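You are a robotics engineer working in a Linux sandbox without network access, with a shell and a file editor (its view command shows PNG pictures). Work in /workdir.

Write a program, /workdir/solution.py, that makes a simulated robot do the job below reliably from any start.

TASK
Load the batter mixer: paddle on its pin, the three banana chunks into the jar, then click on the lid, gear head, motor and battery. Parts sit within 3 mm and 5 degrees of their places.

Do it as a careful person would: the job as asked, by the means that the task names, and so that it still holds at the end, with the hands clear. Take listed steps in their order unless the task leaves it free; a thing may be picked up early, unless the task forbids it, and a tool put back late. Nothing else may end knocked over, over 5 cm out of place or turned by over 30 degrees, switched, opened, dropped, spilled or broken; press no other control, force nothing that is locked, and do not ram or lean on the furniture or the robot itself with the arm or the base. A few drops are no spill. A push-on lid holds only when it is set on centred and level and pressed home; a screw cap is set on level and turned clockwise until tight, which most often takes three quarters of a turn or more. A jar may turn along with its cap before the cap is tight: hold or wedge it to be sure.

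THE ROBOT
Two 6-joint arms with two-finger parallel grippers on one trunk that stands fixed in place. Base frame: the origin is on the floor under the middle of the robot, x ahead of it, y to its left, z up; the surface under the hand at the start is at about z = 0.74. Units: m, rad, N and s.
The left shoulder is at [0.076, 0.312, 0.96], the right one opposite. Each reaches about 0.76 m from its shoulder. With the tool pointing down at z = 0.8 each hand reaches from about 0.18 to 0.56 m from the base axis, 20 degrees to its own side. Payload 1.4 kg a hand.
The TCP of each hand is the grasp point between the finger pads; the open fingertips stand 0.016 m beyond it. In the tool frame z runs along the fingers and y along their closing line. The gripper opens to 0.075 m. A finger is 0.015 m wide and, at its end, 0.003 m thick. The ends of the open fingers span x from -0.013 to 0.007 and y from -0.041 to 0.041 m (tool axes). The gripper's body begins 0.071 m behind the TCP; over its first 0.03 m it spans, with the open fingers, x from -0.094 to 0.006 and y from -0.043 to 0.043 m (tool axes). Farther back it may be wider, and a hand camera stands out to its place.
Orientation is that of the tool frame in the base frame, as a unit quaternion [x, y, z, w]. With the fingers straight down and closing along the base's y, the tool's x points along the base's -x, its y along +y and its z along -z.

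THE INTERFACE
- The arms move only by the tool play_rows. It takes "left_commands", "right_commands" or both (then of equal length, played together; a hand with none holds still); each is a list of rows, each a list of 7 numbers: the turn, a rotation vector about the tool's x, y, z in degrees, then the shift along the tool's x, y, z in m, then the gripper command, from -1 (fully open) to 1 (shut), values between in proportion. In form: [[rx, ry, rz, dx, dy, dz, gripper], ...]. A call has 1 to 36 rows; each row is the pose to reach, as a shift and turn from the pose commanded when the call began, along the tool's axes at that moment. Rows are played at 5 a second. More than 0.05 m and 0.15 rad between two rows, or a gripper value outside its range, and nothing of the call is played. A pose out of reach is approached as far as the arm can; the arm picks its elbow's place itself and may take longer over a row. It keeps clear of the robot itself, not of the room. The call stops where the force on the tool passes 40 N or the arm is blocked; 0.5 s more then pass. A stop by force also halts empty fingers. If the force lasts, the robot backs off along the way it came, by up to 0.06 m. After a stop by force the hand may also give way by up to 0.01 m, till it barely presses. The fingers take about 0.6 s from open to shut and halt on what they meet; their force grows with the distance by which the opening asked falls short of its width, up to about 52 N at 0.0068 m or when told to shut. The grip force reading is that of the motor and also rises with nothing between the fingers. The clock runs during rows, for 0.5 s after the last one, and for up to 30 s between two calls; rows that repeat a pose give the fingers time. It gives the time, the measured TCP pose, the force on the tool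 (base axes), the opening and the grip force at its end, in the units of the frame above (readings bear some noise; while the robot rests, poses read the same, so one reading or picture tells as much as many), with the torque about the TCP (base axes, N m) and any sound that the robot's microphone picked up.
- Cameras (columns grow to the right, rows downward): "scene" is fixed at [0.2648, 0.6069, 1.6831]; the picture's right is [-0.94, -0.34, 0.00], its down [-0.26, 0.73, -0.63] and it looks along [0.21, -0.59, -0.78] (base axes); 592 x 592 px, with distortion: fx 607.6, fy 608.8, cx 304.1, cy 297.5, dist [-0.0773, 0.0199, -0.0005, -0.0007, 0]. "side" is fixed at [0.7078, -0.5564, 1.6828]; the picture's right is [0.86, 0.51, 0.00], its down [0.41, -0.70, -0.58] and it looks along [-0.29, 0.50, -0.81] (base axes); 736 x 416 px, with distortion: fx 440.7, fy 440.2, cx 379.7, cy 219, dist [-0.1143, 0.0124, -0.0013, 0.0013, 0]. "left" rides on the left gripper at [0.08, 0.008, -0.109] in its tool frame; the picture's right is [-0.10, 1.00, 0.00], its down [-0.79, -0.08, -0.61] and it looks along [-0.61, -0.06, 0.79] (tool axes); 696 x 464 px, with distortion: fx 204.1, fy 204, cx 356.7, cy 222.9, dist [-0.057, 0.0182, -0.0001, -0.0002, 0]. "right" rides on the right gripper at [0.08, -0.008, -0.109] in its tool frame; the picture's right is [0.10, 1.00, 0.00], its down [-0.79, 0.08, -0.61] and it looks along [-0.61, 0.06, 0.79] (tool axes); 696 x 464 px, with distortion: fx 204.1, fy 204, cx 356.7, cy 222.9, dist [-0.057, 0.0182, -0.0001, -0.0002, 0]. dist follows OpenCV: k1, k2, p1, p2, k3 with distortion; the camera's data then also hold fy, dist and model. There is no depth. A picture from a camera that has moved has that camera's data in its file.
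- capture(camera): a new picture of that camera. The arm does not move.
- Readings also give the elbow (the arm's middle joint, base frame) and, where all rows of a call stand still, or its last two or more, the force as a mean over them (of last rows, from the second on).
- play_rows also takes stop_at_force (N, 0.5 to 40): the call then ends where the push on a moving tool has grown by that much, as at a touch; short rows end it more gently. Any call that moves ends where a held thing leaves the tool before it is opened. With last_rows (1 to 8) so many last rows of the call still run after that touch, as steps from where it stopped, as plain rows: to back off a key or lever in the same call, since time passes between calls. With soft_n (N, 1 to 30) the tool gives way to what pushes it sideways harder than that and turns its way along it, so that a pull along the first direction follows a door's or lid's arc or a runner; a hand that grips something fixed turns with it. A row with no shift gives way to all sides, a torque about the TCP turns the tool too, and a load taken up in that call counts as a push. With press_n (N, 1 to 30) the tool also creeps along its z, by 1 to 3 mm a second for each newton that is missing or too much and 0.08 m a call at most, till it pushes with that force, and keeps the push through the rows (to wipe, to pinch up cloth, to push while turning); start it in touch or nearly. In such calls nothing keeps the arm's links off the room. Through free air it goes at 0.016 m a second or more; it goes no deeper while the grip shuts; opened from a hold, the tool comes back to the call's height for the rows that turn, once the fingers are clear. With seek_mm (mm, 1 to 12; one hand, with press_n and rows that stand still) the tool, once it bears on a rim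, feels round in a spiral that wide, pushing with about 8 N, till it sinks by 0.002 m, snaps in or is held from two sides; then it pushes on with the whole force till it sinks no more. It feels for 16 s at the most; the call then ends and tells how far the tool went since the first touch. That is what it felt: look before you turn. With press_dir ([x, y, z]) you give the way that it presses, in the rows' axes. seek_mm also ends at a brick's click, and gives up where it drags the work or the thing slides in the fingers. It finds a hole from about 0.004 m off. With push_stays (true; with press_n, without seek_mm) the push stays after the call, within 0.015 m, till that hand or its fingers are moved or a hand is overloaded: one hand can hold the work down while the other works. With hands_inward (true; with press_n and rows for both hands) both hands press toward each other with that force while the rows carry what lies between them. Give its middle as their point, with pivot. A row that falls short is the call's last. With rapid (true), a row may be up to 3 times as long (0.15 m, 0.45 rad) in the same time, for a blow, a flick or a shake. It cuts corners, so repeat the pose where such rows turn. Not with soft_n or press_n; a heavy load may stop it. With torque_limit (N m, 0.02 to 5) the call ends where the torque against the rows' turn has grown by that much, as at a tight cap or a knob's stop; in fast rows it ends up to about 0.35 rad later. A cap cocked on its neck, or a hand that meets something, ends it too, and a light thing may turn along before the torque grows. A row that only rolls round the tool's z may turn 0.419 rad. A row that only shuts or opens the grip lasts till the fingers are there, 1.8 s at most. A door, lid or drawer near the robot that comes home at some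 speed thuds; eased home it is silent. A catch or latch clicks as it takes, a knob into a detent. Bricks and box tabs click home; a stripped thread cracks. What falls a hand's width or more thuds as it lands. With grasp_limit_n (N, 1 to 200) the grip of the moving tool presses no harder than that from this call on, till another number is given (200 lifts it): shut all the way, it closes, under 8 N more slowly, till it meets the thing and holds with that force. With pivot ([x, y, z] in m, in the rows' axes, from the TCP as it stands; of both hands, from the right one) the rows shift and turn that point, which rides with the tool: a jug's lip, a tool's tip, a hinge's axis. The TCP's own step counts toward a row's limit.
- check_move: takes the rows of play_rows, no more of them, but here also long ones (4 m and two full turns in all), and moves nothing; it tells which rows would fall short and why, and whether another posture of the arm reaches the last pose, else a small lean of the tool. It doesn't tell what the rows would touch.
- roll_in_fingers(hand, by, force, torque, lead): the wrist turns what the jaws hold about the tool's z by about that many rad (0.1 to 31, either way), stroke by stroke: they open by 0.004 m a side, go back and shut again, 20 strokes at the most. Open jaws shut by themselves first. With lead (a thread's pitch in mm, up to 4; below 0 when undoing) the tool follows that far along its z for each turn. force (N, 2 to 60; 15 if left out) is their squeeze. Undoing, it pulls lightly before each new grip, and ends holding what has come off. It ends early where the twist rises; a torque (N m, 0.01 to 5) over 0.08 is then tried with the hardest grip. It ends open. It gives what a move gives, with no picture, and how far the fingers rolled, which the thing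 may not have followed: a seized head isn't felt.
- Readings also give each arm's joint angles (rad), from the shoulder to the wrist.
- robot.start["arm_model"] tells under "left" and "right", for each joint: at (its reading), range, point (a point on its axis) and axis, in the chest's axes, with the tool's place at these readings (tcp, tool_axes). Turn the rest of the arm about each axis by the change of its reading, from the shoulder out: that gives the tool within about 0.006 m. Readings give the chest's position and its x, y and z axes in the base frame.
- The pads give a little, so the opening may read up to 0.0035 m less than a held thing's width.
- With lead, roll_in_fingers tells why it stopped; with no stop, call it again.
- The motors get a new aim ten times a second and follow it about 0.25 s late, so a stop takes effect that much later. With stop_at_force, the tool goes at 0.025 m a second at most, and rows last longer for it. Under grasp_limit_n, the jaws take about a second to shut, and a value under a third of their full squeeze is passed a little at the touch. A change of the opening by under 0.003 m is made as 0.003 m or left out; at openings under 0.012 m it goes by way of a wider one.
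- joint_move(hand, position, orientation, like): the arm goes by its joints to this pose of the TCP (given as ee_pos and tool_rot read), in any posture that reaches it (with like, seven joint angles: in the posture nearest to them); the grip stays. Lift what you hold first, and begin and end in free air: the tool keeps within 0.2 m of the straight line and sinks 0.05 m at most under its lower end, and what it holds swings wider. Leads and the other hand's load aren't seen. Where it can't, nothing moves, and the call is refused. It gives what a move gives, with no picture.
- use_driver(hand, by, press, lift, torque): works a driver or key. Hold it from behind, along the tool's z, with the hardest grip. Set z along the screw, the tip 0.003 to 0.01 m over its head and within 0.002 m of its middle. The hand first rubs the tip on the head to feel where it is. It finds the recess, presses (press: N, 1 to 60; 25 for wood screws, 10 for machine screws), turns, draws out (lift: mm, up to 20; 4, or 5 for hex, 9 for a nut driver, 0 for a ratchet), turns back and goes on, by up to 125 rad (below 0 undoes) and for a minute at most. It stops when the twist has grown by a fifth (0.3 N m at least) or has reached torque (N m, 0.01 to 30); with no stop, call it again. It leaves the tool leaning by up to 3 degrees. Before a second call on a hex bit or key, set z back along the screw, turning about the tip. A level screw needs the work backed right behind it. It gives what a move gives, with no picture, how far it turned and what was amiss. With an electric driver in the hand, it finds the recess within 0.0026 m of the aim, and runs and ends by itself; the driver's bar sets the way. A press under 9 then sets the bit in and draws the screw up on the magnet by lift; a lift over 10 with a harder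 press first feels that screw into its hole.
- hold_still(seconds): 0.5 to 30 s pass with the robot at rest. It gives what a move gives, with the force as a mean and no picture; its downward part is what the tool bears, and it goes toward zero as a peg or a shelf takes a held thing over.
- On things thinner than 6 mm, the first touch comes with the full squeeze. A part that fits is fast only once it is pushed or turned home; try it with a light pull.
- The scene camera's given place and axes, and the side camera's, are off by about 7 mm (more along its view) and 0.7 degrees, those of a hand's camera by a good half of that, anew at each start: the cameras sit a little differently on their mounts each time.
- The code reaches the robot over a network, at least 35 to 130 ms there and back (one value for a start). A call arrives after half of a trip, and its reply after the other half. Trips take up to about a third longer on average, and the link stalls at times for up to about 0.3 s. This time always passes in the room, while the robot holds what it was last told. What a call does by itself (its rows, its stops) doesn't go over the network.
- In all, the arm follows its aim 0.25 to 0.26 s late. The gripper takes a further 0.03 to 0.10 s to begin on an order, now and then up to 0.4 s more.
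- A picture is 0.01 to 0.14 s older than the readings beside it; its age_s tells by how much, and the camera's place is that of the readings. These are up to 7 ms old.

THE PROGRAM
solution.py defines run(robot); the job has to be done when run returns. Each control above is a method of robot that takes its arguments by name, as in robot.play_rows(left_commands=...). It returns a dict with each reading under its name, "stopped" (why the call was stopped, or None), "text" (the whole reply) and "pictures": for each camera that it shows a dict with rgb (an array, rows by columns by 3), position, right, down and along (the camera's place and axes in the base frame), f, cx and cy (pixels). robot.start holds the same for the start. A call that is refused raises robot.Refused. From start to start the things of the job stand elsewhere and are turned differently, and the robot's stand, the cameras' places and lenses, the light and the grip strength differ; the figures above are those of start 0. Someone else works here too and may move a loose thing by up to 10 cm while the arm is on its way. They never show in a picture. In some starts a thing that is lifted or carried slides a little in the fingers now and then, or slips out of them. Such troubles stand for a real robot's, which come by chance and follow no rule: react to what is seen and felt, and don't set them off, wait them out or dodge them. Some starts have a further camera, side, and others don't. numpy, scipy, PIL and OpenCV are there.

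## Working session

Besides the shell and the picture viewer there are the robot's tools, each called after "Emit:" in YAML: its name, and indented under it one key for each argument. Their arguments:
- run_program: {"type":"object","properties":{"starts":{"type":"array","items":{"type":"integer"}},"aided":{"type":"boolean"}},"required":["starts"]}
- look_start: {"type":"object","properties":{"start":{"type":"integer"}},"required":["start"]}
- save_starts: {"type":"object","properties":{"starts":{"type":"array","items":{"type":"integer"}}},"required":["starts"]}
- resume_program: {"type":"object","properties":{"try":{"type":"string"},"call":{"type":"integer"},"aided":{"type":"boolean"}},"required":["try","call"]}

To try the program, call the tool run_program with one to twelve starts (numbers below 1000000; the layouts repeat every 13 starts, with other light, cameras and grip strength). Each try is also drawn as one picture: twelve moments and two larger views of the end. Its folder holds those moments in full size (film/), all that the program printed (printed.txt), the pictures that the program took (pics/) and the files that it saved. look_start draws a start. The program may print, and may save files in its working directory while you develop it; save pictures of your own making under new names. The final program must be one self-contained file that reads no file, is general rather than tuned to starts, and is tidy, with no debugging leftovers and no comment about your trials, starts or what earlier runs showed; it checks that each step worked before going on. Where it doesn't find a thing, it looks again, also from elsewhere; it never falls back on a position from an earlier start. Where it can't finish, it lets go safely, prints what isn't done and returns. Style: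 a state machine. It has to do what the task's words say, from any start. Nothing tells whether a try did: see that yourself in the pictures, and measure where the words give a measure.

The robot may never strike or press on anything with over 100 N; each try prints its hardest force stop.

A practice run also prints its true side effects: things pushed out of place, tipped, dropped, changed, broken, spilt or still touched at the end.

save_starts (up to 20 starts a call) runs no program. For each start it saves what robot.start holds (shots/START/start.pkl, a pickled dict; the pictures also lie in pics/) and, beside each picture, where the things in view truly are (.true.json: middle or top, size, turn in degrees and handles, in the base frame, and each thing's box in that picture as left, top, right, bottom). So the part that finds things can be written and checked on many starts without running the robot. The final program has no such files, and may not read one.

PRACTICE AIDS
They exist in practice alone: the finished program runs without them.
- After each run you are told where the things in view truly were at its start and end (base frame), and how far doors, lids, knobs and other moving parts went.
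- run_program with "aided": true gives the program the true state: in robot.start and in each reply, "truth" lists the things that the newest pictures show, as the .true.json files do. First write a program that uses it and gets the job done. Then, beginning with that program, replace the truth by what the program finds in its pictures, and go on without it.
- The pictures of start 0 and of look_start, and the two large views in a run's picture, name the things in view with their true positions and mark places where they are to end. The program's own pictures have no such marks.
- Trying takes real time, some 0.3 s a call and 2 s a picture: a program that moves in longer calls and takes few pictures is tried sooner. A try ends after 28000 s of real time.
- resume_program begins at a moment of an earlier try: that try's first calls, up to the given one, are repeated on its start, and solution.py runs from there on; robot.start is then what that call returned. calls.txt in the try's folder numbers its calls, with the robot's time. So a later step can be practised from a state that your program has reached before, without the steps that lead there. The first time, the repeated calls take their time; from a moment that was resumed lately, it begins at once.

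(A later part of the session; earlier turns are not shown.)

```bash
cd /workdir && cat src/p6_task.py; cat dev/debug.py; cat dev/mk.sh
```

```text
# ---------------------------------------------------------------- the job

STEPS = (PADDLE, CHUNK, CHUNK, CHUNK, LID, GEAR, MOTOR, BATTERY)
SEARCH_ORDER = (JAR, LID, MOTOR, BATTERY, GEAR, SAUCER, PADDLE, CHUNK)
LOOKOUTS = ((30, 0.36, 0.96, 32), (-22, 0.36, 0.96, 30), (5, 0.45, 0.95, 25), (0, 0.27, 1.0, 0), (45, 0.27, 1.0, 5),
            (-40, 0.27, 1.0, 5))
TRACKED = 0.3
PRESSES = (3, 6, 10, 14, 18, 22, 25, 28)
MOST_SETBACKS, MOST_APPROACHES = 8, 16


def within(point, radius):
    return lambda grid: np.linalg.norm(grid - point[:2], axis=-1) < radius


class Job:
    """A state machine: each state is a method that returns the next one, or None at the end."""

    def __init__(self, robot):
        self.body = Body(robot)
        self.scene, self.arms = self.body.scene, self.body.arms
        self.steps, self.drops = list(STEPS), []
        self.thing = self.arm = self.pick = None
        self.setbacks = self.approaches = 0
        self.fallen = False

    def run(self):
        state = self.survey
        while state:
            try:
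                state = state()
            except Setback as setback:
                print(f"Setback: {setback}")
                self.setbacks += 1
                state = None if state == self.give_up else self.recover if self.setbacks <= MOST_SETBACKS else self.give_up

    # ------------------------------------------------------------ helpers

    @property
    def jar(self):
        return self.scene.one(JAR)

    @property
    def helper(self):
        return self.arms[OTHER[self.arm.side]]

    def loose(self, kind):
        return [thing for thing in self.scene.things(kind) if thing.parent is None]

    def missing(self):
        wanted = self.steps + [JAR]
        return [kind for kind in SEARCH_ORDER if len(self.loose(kind)) < wanted.count(kind)]

    def travel(self, arm, goal):
        if abs(goal - arm.joints).max() > 2 * DEG:
            path = Room(self.scene, arm.side, arm.width).route(arm.joints, goal)
            if path is None:
                raise Setback(f"no free way for the {arm.side} arm")
            arm.follow(path, 0.5 if arm.weight else 0.8)

    def travel_to(self, arm, T):
        goal = solve_joints(arm.side, T)
        if np.isnan(goal).any():
            raise Setback(f"out of the {arm.side} arm's reach")
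        self.travel(arm, goal)

    def park(self, *arms):
        for arm in arms:
            self.travel(arm, PARKED[arm.side])

    def look(self, side, but=()):
        """Take a picture, and place the camera by the things at rest in it."""
        picture = self.body.picture(side)
        eye = picture.frame.pose()[:3, 3]
        for thing in self.scene.things():
            if thing.parent is None and thing not in but and thing.kind is not PEG and np.linalg.norm(thing.middle() - eye) < SIGHT:
                self.scene.refit(picture, thing)
        return picture

    def on_table(self, grid):
        board = self.scene.board
        return grid[..., 0] < 0.72 if board is None else (grid - board[:2, 3]) @ board[:2, 0] < BOARD_SIZE[0] + 25 * MM

    def gather(self, pictures, kinds):
        """Look in pictures for what is missing of some kinds."""
        for kind in kinds:
            saucer = self.scene.one(SAUCER)
            allowed = within(saucer.middle(), 0.07) if kind is CHUNK and saucer and not self.fallen else self.on_table
            while kind in self.missing() or (kind is SAUCER and CHUNK in self.missing() and not self.scene.one(SAUCER)):
                thing = self.scene.find(pictures, kind, allowed, self.fallen)
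                if thing is None:
                    break
                for picture in pictures:
                    self.scene.refit(picture, thing)

    def search(self, kinds):
        """Look from one place after another till nothing of some kinds is missing."""
        for view in (None, *LOOKOUTS):
            for side, arm in self.arms.items():
                if not set(kinds) & set(self.missing()):
                    return
                goal = PARKED[side] if view is None else lookout(side, *view)
                self.park(self.arms[OTHER[side]])
                if Room(self.scene, side, OPENING).slack(goal) > 10 * MM:
                    self.travel(arm, goal)
                    self.gather([self.look(side)], [kind for kind in SEARCH_ORDER if kind in kinds])

    def forget(self, thing):
        for each in self.scene.things():
            if thing in each.lineage():
                self.scene.remove(each)

    def holds(self):
        """Whether the opening is that of the thing between the fingers."""
        thing, arm = self.thing, self.arm
        return bool(thing) and thing.parent is arm.tool and arm.grips() and arm.width > 2 * thing.kind.grip_radius - 7 * MM

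    def check_hold(self, picture, doubt=1.0):
        """Measure how the thing lies in the fingers; it may have slid or swung in them."""
        scene, thing, T = self.scene, self.thing, self.arm.pose()
        if not self.holds():
            raise Setback(f"the {thing.kind.name} has left the fingers")
        saved, start, fits = scene.save(), thing.local, []
        for swing, spread in ((0, doubt), (0, 4), (15, 3), (-15, 3), (30, 3), (-30, 3), (50, 4), (-50, 4)):
            thing.local = pose(ry(swing * DEG)) @ start
            scene.loosen(thing, spread * np.array([1.5, 0.3, 1.5]) * MM, spread * np.array([1, 2, 1]) * DEG, T[:3, 3], T[:3, :3])
            fits.append(((scene.refit(picture, thing, TRACKED) or 0) * (1 if fits else 1.2), scene.save()))
            scene.restore(saved)
            if fits[0][0] > 0.8:
                break
        quality, best = max(fits, key=lambda each: each[0])
        if not quality:
            raise Setback(f"the {thing.kind.name} does not show between the fingers")
        scene.restore(best)

    def check_jar(self, picture):
        """Make sure of the jar's place; returns how far it is from where it was thought to be."""
        scene, jar = self.scene, self.jar
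        before = jar.pose()
        scene.loosen(jar, [1.5 * MM, 1.5 * MM, 0], 0)
        if scene.refit(picture, jar, TRACKED) == 0:
            raise Setback("the jar is not where it was")
        for part in scene.things():
            if part.parent is jar:
                scene.refit(picture, part, TRACKED)
        return np.linalg.norm((jar.pose() - before)[:3, 3])

    def seat(self):
        return self.jar.pose() @ pose(p=UP * self.thing.kind.seat)

    def tool_for(self, foot):
        """The tool pose that stands the held thing along the jar's axis, with its foot at a point."""
        T = self.thing.pose()
        return pose(turn_between(T[:3, 2], self.jar.pose()[:3, 2]) @ T[:3, :3], foot) @ inverse(self.thing.local)

    def offset(self):
        """The thing's foot relative to its seat, and its tilt."""
        T = inverse(self.seat()) @ self.thing.pose()
        return T[:3, 3], angle_between(T[:3, 2], UP)

    def let_go(self, parent, opening):
        self.arm.weight = 0
        self.scene.attach(self.thing, parent)
        self.arm.set_opening(opening)

    def back_off(self):
        self.arm.go(stand_off(self.arm.pose()), pace=0.4)

    def next_step(self):
        self.steps.pop(0)
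        self.thing, self.fallen = None, False
        self.setbacks = self.approaches = 0
        return self.choose

    # ------------------------------------------------------------ states

    def survey(self):
        for side, arm in self.arms.items():
            arm.hold_here()
            arm.follow([PARKED[side]])
        pictures = [self.body.picture(side) for side in SIDES]
        for side, picture in zip(SIDES, pictures):
            self.scene.align_camera(picture, side)
        self.gather(pictures, [JAR, SAUCER])
        self.scene.find_board(pictures)
        self.gather(pictures, SEARCH_ORDER)
        self.search(SEARCH_ORDER)
        return self.choose

    def choose(self):
        if not self.steps:
            return self.finish
        kind = self.steps[0]
        if not (self.jar and self.loose(kind)):
            self.search([JAR, kind])
        if not (self.jar and self.loose(kind)):
            self.fallen = True
            raise Setback(f"no {kind.name if self.jar else 'jar'} in sight")
        self.thing = min(self.loose(kind), key=lambda thing: thing.middle()[0])
        return self.approach

    def approach(self):
        scene, kind = self.scene, self.thing.kind
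        self.approaches += 1
        self.pick = Planner(scene, self.thing).pick()
        if self.pick is None or self.approaches > MOST_APPROACHES:
            self.forget(self.thing)
            raise Setback(f"no way to take up the {kind.name}")
        self.arm, planned = self.arms[self.pick.side], self.thing.pose()
        self.park(self.helper)
        self.arm.set_opening(self.pick.opening)
        self.travel_to(self.arm, stand_off(planned @ self.pick.grasp))
        picture, middle = self.look(self.arm.side, [self.thing]), self.thing.middle()
        scene.remove(self.thing)
        self.thing = (scene.find([picture], kind, within(middle, 0.03), self.fallen, [planned])
                      or scene.find([picture], kind, within(middle, 0.13), self.fallen))
        if self.thing is None:
            raise Setback(f"the {kind.name} is not where it was")
        T = self.thing.pose()
        if np.linalg.norm(self.thing.middle() - middle) > 12 * MM or angle_between(T[:3, 2], planned[:3, 2]) > 12 * DEG:
            return self.approach
        pick = Planner(scene, self.thing).pick(self.arm.side, planned @ self.pick.grasp)
        if pick is None or pick.cost > self.pick.cost + 1:
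            return self.approach
        self.pick = pick
        return self.grasp

    def grasp(self):
        scene, arm, thing, kind = self.scene, self.arm, self.thing, self.thing.kind
        for _ in range(3):
            arm.go(thing.pose() @ self.pick.grasp, tolerance=1 * MM)
            scene.loosen(thing, [1.5 * MM, 1.5 * MM, 0], 0.3 * DEG, thing.middle())
            if not scene.refit(self.body.picture(arm.side), thing, 0.9 * kind.enough):
                raise Setback(f"the {kind.name} is not between the fingers")
            if np.linalg.norm((thing.pose() @ self.pick.grasp - arm.pose())[:3, 3]) < 2.5 * MM:
                break
        if kind is CHUNK:
            arm.pinch(2 * kind.grip_radius - 1 * MM)
        else:
            arm.set_opening(0)
        if kind is PADDLE and not scene.one(PEG):
            scene.add(Thing(PEG, thing.pose()))
        scene.attach(thing, arm.tool)
        if not self.holds():
            raise Setback(f"the fingers missed the {kind.name}")
        axis = thing.local[:3, 2]
        crossing = thing.local[:3, 3] - axis * (thing.local[:3, 3] @ axis)
        if arm.width < 2 * kind.grip_radius + 1 * MM:
            thing.local = (pose(turn_between(axis, axis * [1, 0, 1]), crossing * [1, 0, 1]) @ shifted(thing.local, -crossing))
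        arm.weight = kind.weight
        arm.go(lifted(arm.pose(), lift_height(kind)))
        self.check_hold(self.body.picture(arm.side))
        return self.carry

    def carry(self):
        if self.thing.kind is CHUNK:
            return self.drop
        planner = Planner(self.scene, self.thing)
        goal = None if self.pick.staged else planner.seat_pose(self.arm.side)
        if goal is not None:
            self.travel_to(self.arm, lifted(goal, clear_height(self.thing.kind)))
            return self.align
        self.goal = planner.stage_pose(self.arm.side)
        if self.goal is None:
            raise Setback(f"nowhere to set the {self.thing.kind.name} down")
        return self.stage

    def stage(self):
        arm, thing = self.arm, self.thing
        place = self.goal @ thing.local
        self.travel_to(arm, lifted(self.goal, lift_height(thing.kind)))
        self.check_hold(self.look(arm.side))
        T = thing.pose()
        goal = pose(turn_between(T[:3, 2], place[:3, 2]) @ T[:3, :3], place[:3, 3]) @ inverse(thing.local)
        arm.go(lifted(goal, 8 * MM), tolerance=1.5 * MM)
        arm.go(lifted(goal, -4 * MM), pace=0.1)
        arm.weight = 0
        arm.push(arm.joints, -UP, arm.pose()[:3, 3])
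        self.let_go(None, OPENING)
        self.back_off()
        return self.approach

    def drop(self):
        scene, arm, chunk = self.scene, self.arm, self.thing
        for _ in range(3):
            goal = drop_pose(scene, arm.side, chunk, self.drops)
            if goal is None:
                raise Setback("no way to bring a chunk over the jar")
            place = inverse(self.jar.pose()) @ goal @ chunk.local
            self.travel_to(arm, lifted(goal, 65 * MM))
            picture = self.body.picture(arm.side)
            self.check_hold(picture)
            if self.check_jar(picture) < 10 * MM:
                break
        goal = self.jar.pose() @ place @ inverse(chunk.local)
        arm.go(lifted(goal, 35 * MM), tolerance=1.5 * MM)
        arm.go(goal, tolerance=1.5 * MM)
        self.drops.append(apply(inverse(self.jar.pose()), chunk.middle()))
        self.let_go(None, 2 * CHUNK.grip_radius + 8 * MM)
        scene.remove(chunk)
        arm.go(lifted(goal, 65 * MM))
        self.body.picture(arm.side)
        return self.next_step()

    def measure(self, doubt=0.3):
        """Both cameras measure the held thing against the jar."""
        picture = self.body.picture(self.arm.side)
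        self.check_hold(picture, doubt)
        self.check_jar(picture)
        picture = self.body.picture(self.helper.side)
        for thing in self.scene.things():
            if self.jar in thing.lineage() or thing is self.thing:
                self.scene.refit(picture, thing, TRACKED)

    def align(self):
        scene, arm, kind = self.scene, self.arm, self.thing.kind
        picture = self.body.picture(arm.side)
        self.check_hold(picture)
        if self.check_jar(picture) > 15 * MM:
            return self.carry
        entry = apply(self.seat(), UP * kind.travel)
        postures = [arm.line(self.tool_for(foot))[-1] for foot in (entry, self.seat()[:3, 3])] + [arm.joints]
        view = vantage(scene, self.helper.side, entry, postures, entry - picture.frame.pose()[:3, 3])
        if view is not None:
            self.helper.set_opening(OPENING)
            self.travel(self.helper, view)
        foot = apply(self.seat(), UP * (clear_height(kind) - 5 * MM))
        arm.go(self.tool_for(foot), foot, 1.5 * MM)
        for attempt in range(7):
            seat = self.seat()
            entry = apply(seat, UP * kind.travel)
            way_down = jacobian(arm.side, arm.joints, entry)[:3, 1]
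            hover = entry + way_down * (HOVER + (3 * MM if attempt == 0 else 0)) / (way_down @ seat[:3, 2])
            miss = self.thing.pose()[:3, 3] - hover
            miss -= way_down * miss[2] / way_down[2]
            if attempt > 1 and np.linalg.norm(miss) < 0.8 * MM and self.offset()[1] < 1.5 * DEG:
                break
            arm.go(self.tool_for(hover), hover, 0.5 * MM if attempt else 1 * MM)
            self.measure()
        return self.insert

    def insert(self):
        arm, kind, seat = self.arm, self.thing.kind, self.seat()
        for _ in range(6):
            to_go = self.offset()[0][2] - kind.travel + 2.5 * MM
            if to_go < 0.5 * MM:
                break
            arm.nudge(np.eye(6)[1] * min(to_go, 5 * MM) / 0.5)
        home = arm.line(self.tool_for(seat[:3, 3]))
        arm.follow(home, 0.08)
        self.measure()
        clicks = self.body.clicks
        for force in PRESSES[:2] if kind is PADDLE else PRESSES:
            arm.push(home[-1], -force * seat[:3, 2], seat[:3, 3])
            if self.body.clicks > clicks:
                break
        arm.weight = 0
        for share in (0.6, 0.2, 0.03):
            arm.push(home[-1], -share * force * seat[:3, 2], seat[:3, 3])
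        self.measure(1)
        return self.release

    def release(self):
        thing = self.thing
        self.let_go(self.jar, thing.kind.opening)
        self.back_off()
        self.scene.loosen(thing, 1 * MM, 1 * DEG)
        for side in SIDES:
            self.check_jar(self.body.picture(side))
        offset, tilt = self.offset()
        if thing.kind is LID:
            self.scene.remove(self.scene.one(PADDLE))
        if thing.kind is not PADDLE:
            self.scene.join(thing)
        self.thing = None
        self.park(self.helper, self.arm)
        return self.next_step()

    def recover(self):
        return self.give_up

    def finish(self):
        self.park(*self.arms.values())

    def give_up(self):
        print("Not done: " + ", ".join(kind.name for kind in self.steps))


def run(robot):
    Job(robot).run()


# ======== debug
import pickle, time, os, sys, traceback
np.set_printoptions(precision=1, suppress=True, linewidth=170)
KINDS={k.name:k for k in (JAR,SAUCER,PADDLE,CHUNK,LID,GEAR,MOTOR,BATTERY,PEG)}
TRUE={'mixer jar':JAR,'mixing paddle':PADDLE,'banana chunk':CHUNK,'splash lid':LID,'gear head':GEAR,'motor unit':MOTOR,'battery pack':BATTERY,'banana saucer':SAUCER}
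class Dbg: calls=[];n=0;pics=[];job=None;log=None;truth=[];t0=time.time();quiet=0;t=0;state=''
def depth(m): return 1+depth(m.first) if isinstance(m,Joined) else 0
def dump_scene(S):
    return dict(frames=[(type(f).__name__,getattr(f,'side',None) or (f.kind.name if isinstance(f,Thing) else None),S.frames.index(f.parent) if f.parent in S.frames else None,f.local.copy(),getattr(f,'joints',None),{k:v for k,v in vars(f).items() if isinstance(v,(int,float,bool))}) for f in S.frames],cov=S.covariance.copy(),widths=dict(S.widths),board=S.board,depth=depth(S.mixer))
def load_scene(d,S=None):
    S=S or Scene(PARKED);del S.frames[4:]
    for i,(tp,name,par,local,joints,more) in enumerate(d['frames']):
        if i>=4: S.frames.append(Thing(KINDS[name],local))
        S.frames[i].local=local;vars(S.frames[i]).update(more)
        if joints is not None: S.frames[i].joints=joints
    for f,e in zip(S.frames,d['frames']): f.parent=None if e[2] is None else S.frames[e[2]]
    S.mixer=JAR.shape
    for k in (LID,GEAR,MOTOR,BATTERY)[:d.get('depth',0)]: S.mixer=Joined(S.mixer,k.shape,pose(p=UP*k.seat))
    if S.one(JAR): S.one(JAR).shape=S.mixer
    S.covariance=d['cov'].copy();S.widths=dict(d['widths']);S.board=d['board'];return S
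def L(*a):
    if Dbg.log: print(*a,file=Dbg.log,flush=True)
def wrap(cls,name,after):
    f=getattr(cls,name)
    def g(self,*a,**k):
        r=f(self,*a,**k);after(self,r,*a,**k);return r
    setattr(cls,name,g)
def held_note():
    j=Dbg.job
    if j and j.thing and j.jar and j.thing in j.scene.frames and j.thing.kind is not CHUNK and j.thing.parent is not None:
        o,t=j.offset()
        if np.hypot(*o[:2])<.03: return f'off {np.array2string(j.jar.pose()[:3,:3]@o*1000,precision=2)} tilt {t/DEG:.1f}'
    return ''
def close_pics(S):
    for e in Dbg.pics[-4:]: e.setdefault('after',dump_scene(S))
_call=Body.call
def call(self,control,**k):
    close_pics(self.scene) if control!='capture' else 0;Dbg.n+=1;r=_call(self,control,**k);Dbg.t=r['time'];Dbg.last=r;Dbg.calls.append(dict(n=Dbg.n,state=Dbg.state,k=k,r={a:b for a,b in r.items() if a not in('pictures','truth')},q={s:self.scene.tools[s].joints.copy() for s in SIDES},off={s:self.scene.tools[s].local.copy() for s in SIDES},before={s:self.arms[s].aim for s in SIDES},weight={s:self.arms[s].weight for s in SIDES}))
    if control=='capture': return r
    h=k.get('hand') or [s for s in SIDES if s+'_commands' in k][0] if control!='hold_still' else 'left'
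    extra=[l for l in r['text'].split('\n') if not l.startswith(('left_','right_','time','chest','truth','left joints','right joints'))]
    if Dbg.state in VERBOSE or extra: L(f"   #{Dbg.n} {h[0]} n{len(k.get(h+'_commands',()))} F{np.array(r[h+'_force'])} w{r[h+'_grip_width']*1000:.1f} g{r[h+'_grip_force']}",held_note(),' | '.join(extra)[:200])
    return r
Body.call=call
def picture(self,side):
    Dbg.n+=1;r=self.robot.capture(camera=side);d=r['pictures'][side];Dbg.truth=r.get('truth') or []
    Dbg.pics.append(dict(n=Dbg.n,side=side,state=Dbg.state,pic={k:v for k,v in d.items() if k!='rgb'},png=cv2.imencode('.png',np.asarray(d['rgb']))[1],before=dump_scene(self.scene),truth=Dbg.truth))
    j=Dbg.job;tn=''
    if j.thing and j.thing.kind is not CHUNK:
        a=[t for t in Dbg.truth if TRUE.get(t['name']) is j.thing.kind];b=[t for t in Dbg.truth if t['name']=='mixer jar']
        if a and b and np.linalg.norm(np.array(a[0]['centre'][:2])-b[0]['centre'][:2])<.03: tn=f"TRUE d{(np.array(a[0]['centre'])-b[0]['centre'])[:2]*1000} foot{(a[0]['foot_top_z'][0]-b[0]['foot_top_z'][0])*1000:.0f} tilt{a[0]['tilt']} jar{b[0]['centre']}"
    L(f'  pic{len(Dbg.pics)-1} #{Dbg.n} {side}',tn);return Picture(d,self.scene.cameras[side])
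Body.picture=picture
def err(t):
    c=[x for x in Dbg.truth if TRUE.get(x['name']) is t.kind]
    if not c: return ''
    x=min(c,key=lambda x:np.linalg.norm(t.middle()-x['centre']));return f"e{(t.middle()-x['centre'])*1000} tl{angle_between(t.pose()[:3,2],UP)/DEG:.0f}/{x['tilt']}"
def on_fit(self,r,picture,frame,shape,*a,**k):
    Dbg.q=r
    if isinstance(frame,Thing): frame.q=r or 0.0
wrap(Estimate,'fit',on_fit)
wrap(Scene,'refit',lambda s,r,p,t,*a,**k: r is not None and not Dbg.quiet and (t.parent or t is Dbg.job.thing or t.kind is JAR or not r) and L(f'     {t.kind.name} {"ok" if r else "FAIL"} {Dbg.q:.2f}',err(t) if t.parent is None else '',held_note() if t is Dbg.job.thing else ''))
def on_find(s,r,p,k,*a,**kw):
    L('     find',k.name,r and f'{r.q:.2f} {err(r)}')
wrap(Scene,'find',on_find)
wrap(Scene,'find_board',lambda s,r,p:L('     board',np.round(s.board[:2,3],3).tolist(),round(np.arctan2(s.board[1,0],s.board[0,0])/DEG,1),[(t['centre'],t['yaw']) for t in Dbg.truth if 'board' in t['name']]))
def on_pick(s,r,*a):
    if r: G=r.grasp;L(f'     pick {r.side} c{r.cost:.1f} th{np.arctan2(-G[2,0],-G[2,2])/DEG:.0f} sk{np.arcsin(G[2,1])/DEG:.0f} h{G[2,3]*1000:.0f} staged={r.staged} q{solve_joints(r.side,s.thing.pose()@G)/DEG}')
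    else: L('     pick none')
wrap(Planner,'pick',on_pick)
_hold=Job.check_hold
def check_hold(self,*a):
    Dbg.quiet=1;b=self.thing.local;T=None
    try: _hold(self,*a)
    finally: Dbg.quiet=0
    t=self.thing;S=self.scene;sv=S.save();q=S.fit(a[0],t,t.shape,S.screens(a[0],t),9);S.restore(sv)
    L(f'     hold q{q:.2f} slid {np.linalg.norm((t.local@inverse(b))[:3,3])*1000:.1f}mm {angle_between(b[:3,2],t.local[:3,2])/DEG:.1f}deg w{self.arm.width*1000:.1f}',held_note())
Job.check_hold=check_hold
_settle=Arm.settle
def settle(self,goal,point,tol):
    n=Dbg.n;_settle(self,goal,point,tol);L(f'     settle {Dbg.n-n} calls',jacobian(self.side,goal,point)[:3]@(goal-self.joints)*1000,'lag',(self.aim-self.tool.joints-self.bend(self.joints,UP*self.weight))/DEG)
Arm.settle=settle
def state(name):
    f=getattr(Job,name)
    def g(self):
        Dbg.state=name;L(f'== {name} {self.steps[0].name if self.steps else ""} #{Dbg.n} t={Dbg.t:.0f} real={time.time()-Dbg.t0:.0f}')
        if name in SAVE_AT:
            d={k:v for k,v in vars(self).items() if k not in('body','scene','arms','thing','arm','steps','pick','survey')}
            pickle.dump(dict(n=Dbg.n,state=name,scene=dump_scene(self.scene),vars=d,steps=[k.name for k in self.steps],pick=self.pick and tuple(self.pick),thing=self.scene.frames.index(self.thing) if self.thing in self.scene.frames else None,arm=self.arm and self.arm.side,arms={s:{k:v for k,v in vars(a).items() if k not in('body','tool')} for s,a in self.arms.items()}),open(f'state{Dbg.n}_{name}.pkl','wb'))
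        if STOP(self,name): return None
        try: return f(self)
        except Setback as e: L('  !! ',e);raise
    g.__name__=name;setattr(Job,name,g)
SAVE_AT=('choose','carry','insert');VERBOSE=('insert','release','stage');RESUME=None;STOP=lambda job,name:False
for n in 'survey choose approach grasp carry stage drop align insert release recover finish give_up'.split(): state(n)
def run(robot):
    Dbg.log=open('log.txt','w');Dbg.pics=[];Dbg.calls=[];Dbg.n=0;Dbg.t0=time.time();job=Dbg.job=Job(robot)
    if RESUME:
        d=pickle.load(open(RESUME,'rb'));load_scene(d['scene'],job.scene);vars(job).update(d['vars']);job.steps=[KINDS[k] for k in d['steps']];Dbg.n=d['n']
        job.pick=d['pick'] and Pick(*d['pick']);job.thing=d['thing'] and job.scene.frames[d['thing']];job.arm=d['arm'] and job.arms[d['arm']]
        for s,v in d['arms'].items(): vars(job.arms[s]).update(v)
        job.survey=getattr(job,d['state'])
    try: job.run()
    except Exception: L(traceback.format_exc());print(traceback.format_exc()[-500:])
    finally: close_pics(job.scene);pickle.dump(Dbg.calls,open('calls.pkl','wb'));pickle.dump(Dbg.pics,open('pics.pkl','wb'));print('left to do',len(job.steps),'calls',Dbg.n,'real %.0f'%(time.time()-Dbg.t0))
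#!/bin/bash
# usage: mk.sh [python lines appended]
cd /workdir; cat src/p[0-9]*.py dev/debug.py > solution.py; for a in "$@"; do echo "$a" >> solution.py; done; python3 -m py_compile solution.py
```

```bash
cd /workdir && cat src/p5_plan.py
```

```text
# ---------------------------------------------------------------- planning

OTHER = {"left": "right", "right": "left"}
SPINS = np.array([pose(rz(angle)) for angle in np.arange(36) * 10 * DEG])
HAND_CORNERS = {side: np.vstack([PALM.corners, CUFF.corners, CAMERA_CASE[side].corners]) for side in SIDES}
DETOURS = np.pad([(-0.15, 0, 0), (-0.3, 0.1, 0.1), (-0.3, 0.3, 0), (-0.55, 0.25, 0.2), (-0.6, 0.6, -0.1), (-0.9, 0.6, 0.2),
                  (0, -0.3, 0.3), (0, -0.6, 0.6)], ((0, 0), (1, 2)))
LEAFLET_FOOT, LEAFLET_LEAN = 0.135, 0.35
STAGING_COST, HOVER, ABOVE = 2.0, 4 * MM, 30 * MM

Pick = namedtuple("Pick", "cost side grasp opening staged")


def lookout(side, inward, reach, height, tilt):
    """Joint angles with the hand swung in toward the robot's middle and leaning forward, both by degrees."""
    heading = SIDES[side] * inward * DEG
    place = shoulder(side) * [1, 1, 0] + [reach * np.cos(heading), reach * np.sin(heading), height]
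    return solve_joints(side, pose(leaning(heading, tilt * DEG), place))


PARKED = {side: lookout(side, 0, 0.33, 0.97, 32) for side in SIDES}


def strain(q):
    """How awkward postures are; without end where they leave no room for corrections."""
    roomy = ((q > JOINT_LOW + [0.1, 0.1, 0.28, 0.1, 0.4, 0.1]) & (q < JOINT_HIGH - [0.1, 0.1, 0.2, 0.1, 0.4, 0.1])).all(axis=-1)
    cost = (0.6 * (q[..., 4] - np.pi / 2) ** 2 + 0.15 * q[..., 5] ** 2 + 4 * np.maximum(1.0 - q[..., 2], 0) ** 2
            + np.maximum(q[..., 2] - 2.3, 0) ** 2)
    return np.where(roomy, cost, np.inf)


def crowding(slack):
    cost = 0.4 * np.maximum(1 - slack / (5 * MM), 0) ** 2 + np.maximum(-slack / MM, 0)
    return np.where(slack > -7 * MM, cost, np.inf)


class Room:
    """What one arm has to keep clear of, at some opening and perhaps with a thing in hand."""

    def __init__(self, scene, side, width, skip=(), others=None, close=()):
        self.side, self.width, self.board = side, width, inverse(scene.board)
        tool = scene.tools[side]
        things = [thing for thing in scene.things() if thing not in skip]
        held = [apply(thing.local, thing.shape.skin) for thing in things if thing.parent is tool]
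        self.load = held[0] if held else np.zeros((0, 3))
        self.things = [(thing.shape, inverse(thing.pose()), apply(thing.pose(), thing.shape.skin), thing.middle(),
                        0 if thing.kind is SAUCER or any(frame in close for frame in thing.lineage()) else 5 * MM)
                       for thing in things if thing.parent is not tool]
        other = scene.tools[OTHER[side]]
        others = [other.joints + other.local] if others is None else others
        self.blocks = [(block, inverse(T), apply(T, block.middle)) for q in others for block, T in arm_blocks(other.side, q, OPENING)]
        self.leaflet = max([LEAFLET_FOOT] + [apply(self.board, each[2])[:, 0].max() for each in self.things])
        self.tips = np.vstack([apply(place, block.corners) for block, place in gripper_blocks(width)[:4]] + [HAND_CORNERS[side]])

    def floor_slack(self, points, margins):
        local = apply(self.board, points)
        behind = self.leaflet + LEAFLET_LEAN * local[..., 2] - local[..., 0] + 10 * MM + np.maximum(abs(local[..., 1]) - 0.36, 0)
        return (np.minimum(np.minimum(points[..., 2] - TABLE_TOP, BOARD.distance(local)), behind) - margins).min(axis=-1)

    def rough_slack(self, tools):
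        """Room between the hand and the table, board or leaflet, for many tool poses at once."""
        points = np.einsum("nij,kj->nki", tools[:, :3, :3], self.tips) + tools[:, None, :3, 3]
        return self.floor_slack(points, 0.04 * np.linalg.norm(self.tips, axis=1))

    def slack(self, q):
        """Room to spare round the arm, beyond a margin that grows with the distance from the fingers."""
        T, blocks = forward(self.side, q), arm_blocks(self.side, q, self.width)
        points = np.vstack([apply(place, block.points) for block, place in blocks] + [apply(T, self.load)])
        margins = np.minimum(0.04 * np.linalg.norm(points - T[:3, 3], axis=1), 15 * MM)
        slack = min(self.floor_slack(points, margins), 40 * MM)
        for shape, back, skin, middle, berth in self.things:
            near = np.linalg.norm(points - middle, axis=1) < 0.08 + max(shape.height / 2, 0.05)
            if near.any():
                gaps = [block.distance(apply(inverse(place), skin)).min() - margin * MM
                        for (block, place), margin in zip(blocks, (0, 1, 0, 1, 3, 4, 4))]
                slack = min(slack, min(*gaps, (shape.distance(apply(back, points[near])) - margins[near]).min()) - berth)
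        for block, back, middle in self.blocks:
            near = np.linalg.norm(points - middle, axis=1) < block.span + 0.07
            if near.any():
                slack = min(slack, block.distance(apply(back, points[near])).min() - 25 * MM)
        return slack

    def rough_cost(self, ways, extra=0.0):
        """For rows of tool poses, what it costs to reach all of a row, leaving the things aside."""
        cost = np.zeros(ways.shape[:-3]) + extra
        for stage in range(ways.shape[-3]):
            left = np.isfinite(cost)
            cost[left] += strain(solve_joints(self.side, ways[left, stage])) / ways.shape[-3]
        left = np.isfinite(cost)
        cost[left] += crowding(self.rough_slack(ways[left, 0]))
        return cost

    def choose(self, ways, extra=0.0, check=None, tries=150):
        """Of rows of tool poses, the cheapest whose poses are all clear: (cost, index), or (inf, None)."""
        rough, best = self.rough_cost(ways, extra), (np.inf, None)
        for i in np.argsort(rough)[:tries]:
            if rough[i] >= best[0]:
                break
            cost = rough[i]
            for q in solve_joints(self.side, ways[i]):
                if cost < best[0]:
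                    cost += 0.5 * crowding(self.slack(q))
            if cost < best[0] and check:
                cost += check(i)
            best = min(best, (cost, i), key=lambda each: each[0])
        return best

    def route(self, start, goal):
        """Joint waypoints to a goal that keep clear of everything, or None."""
        ends = [(forward(self.side, q)[:3, 3], min(self.slack(q), 20 * MM) - 2 * MM) for q in (start, goal)]

        def clear(a, b):
            points = np.linspace(a, b, int(2.5 * steps_between(self.side, a, b)) + 2)[1:]
            for q in points[np.argsort(np.arange(len(points)) % 4)]:
                place = forward(self.side, q)[:3, 3]
                if self.slack(q) < min(18 * MM, *(slack + 0.1 * np.linalg.norm(place - end) for end, slack in ends)):
                    return False
            return True

        def detours(q, moves):
            points = np.clip(q + moves, JOINT_LOW + 0.1, JOINT_HIGH - 0.1)
            return [q] + [point for point in points if clear(q, point)]

        if clear(start, goal):
            return [goal]
        shuffle = np.random.default_rng(0).normal
        for moves in (DETOURS, *(DETOURS * shuffle(1, 0.3, DETOURS.shape) + shuffle(0, 0.2, DETOURS.shape) for _ in range(4))):
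            pairs = sorted(itertools.product(detours(start, moves), detours(goal, moves)),
                           key=lambda pair: abs(pair[0] - start).sum() + abs(pair[1] - goal).sum())
            for a, b in pairs[1:]:
                if clear(a, b):
                    return [a, b, goal]
        return None


def stand_off(tools):
    """Where the hand looks from before it reaches for a thing."""
    return shifted(tools, 22 * MM * UP - 55 * MM * tools[..., :3, 2])


def lift_height(kind):
    return 50 * MM if kind is PADDLE else 35 * MM


def picking(tools, kind):
    return np.stack([tools, (tools + stand_off(tools)) / 2, stand_off(tools), lifted(tools, lift_height(kind))], axis=-3)


def clear_height(kind):
    """How far over its seat a part is well clear of the jar and of what is on it."""
    return JAR.shape.height - kind.seat + ABOVE / 2 if kind is PADDLE else kind.travel + ABOVE


def seating(tools, kind):
    return np.stack([tools, lifted(tools, clear_height(kind))], axis=-3)


def grasps(kind):
    """Tool poses in a thing's frame, closing across its axis, each with how little it is liked."""
    options = [(pose(leaning(0, lean * DEG), UP * height) @ pose(p=-UP * short * MM),
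                0.15 * rank + 0.06 * short + 0.15 * ((abs(lean) - 40) / 30) ** 2)
               for lean in range(-75, 151, 5)
               for rank, height in enumerate(kind.grip_heights) for short in (0, 5, 10)]
    return np.array([grasp for grasp, _ in options]), np.array([cost for _, cost in options])


def fit_to_press(grasp, leeway):
    """Whether the tool leans so that it can press the thing home and its camera can watch."""
    return abs(np.arctan2(-grasp[2, 0], -grasp[2, 2]) - 47.5 * DEG) < 27.5 * DEG + leeway and abs(grasp[2, 1]) < 0.1


class Planner:
    """Finds how to hold a thing so that it can be fitted, if need be after setting it down another way."""

    def __init__(self, scene, thing):
        self.scene, self.thing, self.kind = scene, thing, thing.kind
        self.grasps, self.liking = grasps(self.kind)
        self.rooms = {side: Room(scene, side, self.kind.opening, [thing], [PARKED[OTHER[side]]], scene.things(JAR))
                      for side in SIDES}
        self.seat = scene.one(JAR).pose() @ pose(p=UP * self.kind.seat)
        self.fitting = {side: np.array([self.fitting_cost(side, grasp) for grasp in self.grasps]) for side in SIDES}
        self.stages = None

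    def fitting_cost(self, side, grasp):
        if self.kind is CHUNK:
            return 0.0 if np.isfinite(self.rooms[side].rough_cost(self.over_jar(side)[:, None])).any() else np.inf
        if not fit_to_press(grasp, 1 * DEG):
            return np.inf
        return 2 * self.rooms[side].choose(seating(self.seat @ SPINS @ grasp, self.kind), tries=3)[0]

    def over_jar(self, side):
        place = apply(self.seat, UP * (JAR.shape.height + 50 * MM))
        return np.array([pose(leaning(bearing(side, place), tilt * DEG), place) for tilt in (30, 50, 65)])

    def staging_places(self):
        """Free poses on the table before the board, each with what it costs to go on from there."""
        if self.stages is None:
            turns = [rz(angle) @ ry(90 * DEG) for angle in np.arange(12) * 30 * DEG] * (self.kind is not LID)
            turns += [np.eye(3)] * (self.kind is not PADDLE)
            spots = apply(self.scene.board, [(-0.19, y, 0) for y in np.arange(-3, 4) * 0.1]) * [1, 1, 0]
            others = [thing.middle() * [1, 1, 0] for thing in self.scene.things() if thing is not self.thing]
            spots = [spot for spot in spots if all(np.linalg.norm(spot - other) > 0.125 for other in others)]
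            skin = self.kind.shape.skin
            places = np.array([pose(R, spot - R[:, 2] * self.kind.shape.height / 2 * [1, 1, 0]
                                    + UP * (TABLE_TOP - (skin @ R[2]).min())) for spot in spots for R in turns])
            onward = np.full(len(places), np.inf)
            for side in SIDES:
                total = self.liking + self.fitting[side]
                for i in np.argsort(total)[:min(12, np.isfinite(total).sum())]:
                    onward = np.minimum(onward, total[i] + self.staging_costs(side, places, self.grasps[i]).min(axis=1))
            self.stages = places[np.isfinite(onward)], onward[np.isfinite(onward)]
        return self.stages

    def staging_costs(self, side, places, grasp):
        return self.rooms[side].rough_cost(picking(places[:, None] @ SPINS @ grasp, self.kind)[:, :, ::2])

    def holds(self):
        """Tool poses round the thing as it rests, with each one's grasp and how far it is off square."""
        T = self.thing.pose()
        lying = abs(T[2, 2]) < 0.5
        if lying:
            T = T @ pose(rz(np.arctan2(T[2, 1], T[2, 0])))
        tools, grasp = (T @ SPINS @ self.grasps[:, None]).reshape(-1, 4, 4), np.repeat(np.arange(len(self.grasps)), len(SPINS))
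        keep = (tools[:, 2, 2] < -0.2) & (abs(tools[:, 2, 1]) < 0.55)
        skews = np.repeat([0, -10, 10, -20, 20, -27, 27] if lying else [0], keep.sum())
        tools, grasp = np.resize(tools[keep], (len(skews), 4, 4)), np.resize(grasp[keep], len(skews))
        for skew in set(skews):
            tools[skews == skew, :3, :3] = rz(skew * DEG) @ tools[skews == skew, :3, :3]
        return tools, grasp, abs(skews)

    def pick(self, hand=None, like=None):
        """The cheapest way to take the thing up, or None; if given, with that hand and turned much like that pose."""
        (tools, grasp, skews), options = self.holds(), []
        if hand:
            alike = np.einsum("nij,ij->n", tools[:, :3, :3], like[:3, :3]) > 1 + 2 * np.cos(13 * DEG)
            tools, grasp, skews = tools[alike], grasp[alike], skews[alike]
        ways = picking(tools, self.kind)
        for staged, side in itertools.product((False, True), [hand] if hand else SIDES):
            if staged and (any(each.cost < STAGING_COST + 1 for each in options) or not len(self.staging_places()[0])):
                break
            opening = OPENING if staged and self.kind.grip_radius > 20 * MM else self.kind.opening
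            room = Room(self.scene, side, opening, others=[PARKED[OTHER[side]]], close=[self.thing])
            if staged:
                (places, onward), known = self.staging_places(), {}

                def later(i):
                    if grasp[i] not in known:
                        known[grasp[i]] = (self.staging_costs(side, places, self.grasps[grasp[i]]).min(axis=1) + onward).min()
                    return known[grasp[i]] - onward.min()

                cost, index = room.choose(ways, STAGING_COST + onward.min() + self.liking[grasp] + 0.04 * skews, later, 1500)
            else:
                cost, index = room.choose(ways, np.where(skews, np.inf, (self.liking + self.fitting[side])[grasp]), tries=600)
            if index is not None:
                options.append(Pick(cost, side, inverse(self.thing.pose()) @ tools[index], opening, staged))
        return min(options, key=lambda each: each.cost, default=None)

    def seat_pose(self, side):
        """The pose of the tool with the held thing on its seat, or None if this hold will not do."""
        grasp = inverse(self.thing.local)
        ways = seating(self.seat @ SPINS @ grasp, self.kind)
        cost, index = self.rooms[side].choose(ways)
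        return ways[index, 0] if cost < 6 and fit_to_press(grasp, 10 * DEG) else None

    def stage_pose(self, side):
        """The pose of the tool with the held thing set down for a better grasp, or None."""
        places, onward = self.staging_places()
        if not len(places):
            return None
        ways = picking((places[:, None] @ SPINS @ inverse(self.thing.local)).reshape(-1, 4, 4), self.kind)
        index = self.rooms[side].choose(ways, np.repeat(onward, len(SPINS)))[1]
        return None if index is None else ways[index, 0]


def drop_pose(scene, side, chunk, taken):
    """A low tool pose from which a chunk falls into the jar away from the paddle and from earlier chunks."""
    jar, room = scene.one(JAR).pose(), Room(scene, side, 2 * CHUNK.grip_radius + 6 * MM, close=scene.things(JAR))
    in_hand, heading = apply(chunk.local, UP * CHUNK.shape.height / 2), bearing(side, jar[:3, 3])
    tools, costs = [], []
    for around, depth, swing, tilt in itertools.product(range(0, 360, 20), (30, 20, 10, 0), (-30, 0, 30), range(15, 70, 10)):
        spot = rz(around * DEG) @ [29 * MM, 0, JAR.shape.height - depth * MM]
        R = leaning(heading + swing * DEG, tilt * DEG)
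        tools.append(pose(R, apply(jar, spot) - R @ in_hand))
        costs.append(0.025 * (30 - depth) + sum(3 * max(0, 1 - np.hypot(*(spot - each)[:2]) / (40 * MM)) for each in taken))
    tools = np.array(tools)
    index = room.choose(np.stack([tools, shifted(tools, UP * 20 * MM), shifted(tools, UP * 65 * MM)], 1), np.array(costs), tries=500)[1]
    return None if index is None else tools[index]


def vantage(scene, side, target, others, across=None):
    """Joint angles from which a hand's camera sees a place from near by, clear of some postures of the other arm.

    With `across`, it looks as nearly as it can at right angles to that direction.
    """
    room, mount = Room(scene, side, OPENING, others=others), inverse(camera_mount(side))
    screens = [(block, inverse(T)) for block, T in arm_blocks(OTHER[side], others[0], 50 * MM)]
    ring = target + 20 * MM * SPINS[::6, :3, 0]
    cameras, costs = [], []
    for heading, dip, distance, aside in itertools.product(np.arange(-130, 131, 10) * DEG, (14, 26, 40),
                                                           (0.16, 0.19, 0.22, 0.26, 0.31), (-32, -16, 0, 16, 32)):
        sight = rz(heading) @ ry(dip * DEG)[:, 0]
        R = rz(heading + aside * DEG) @ ry((70 + dip) * DEG) @ rz(90 * DEG)
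        cameras.append(pose(R, target - sight * distance))
        skew = 1 if across is None else max(abs(np.cross(unit(across * [1, 1, 0]), rz(heading)[:, 0])[2]), 0.1)
        costs.append(8 * distance / skew + 0.005 * dip + 0.003 * abs(aside))

    def hidden(i):
        return 2 * np.any([block.hides(apply(back, ring), apply(back, cameras[i][:3, 3])) for block, back in screens], axis=0).mean()

    tools = np.array(cameras) @ mount
    index = room.choose(tools[:, None], np.array(costs), hidden, tries=600)[1]
    return None if index is None else solve_joints(side, tools[index])
```

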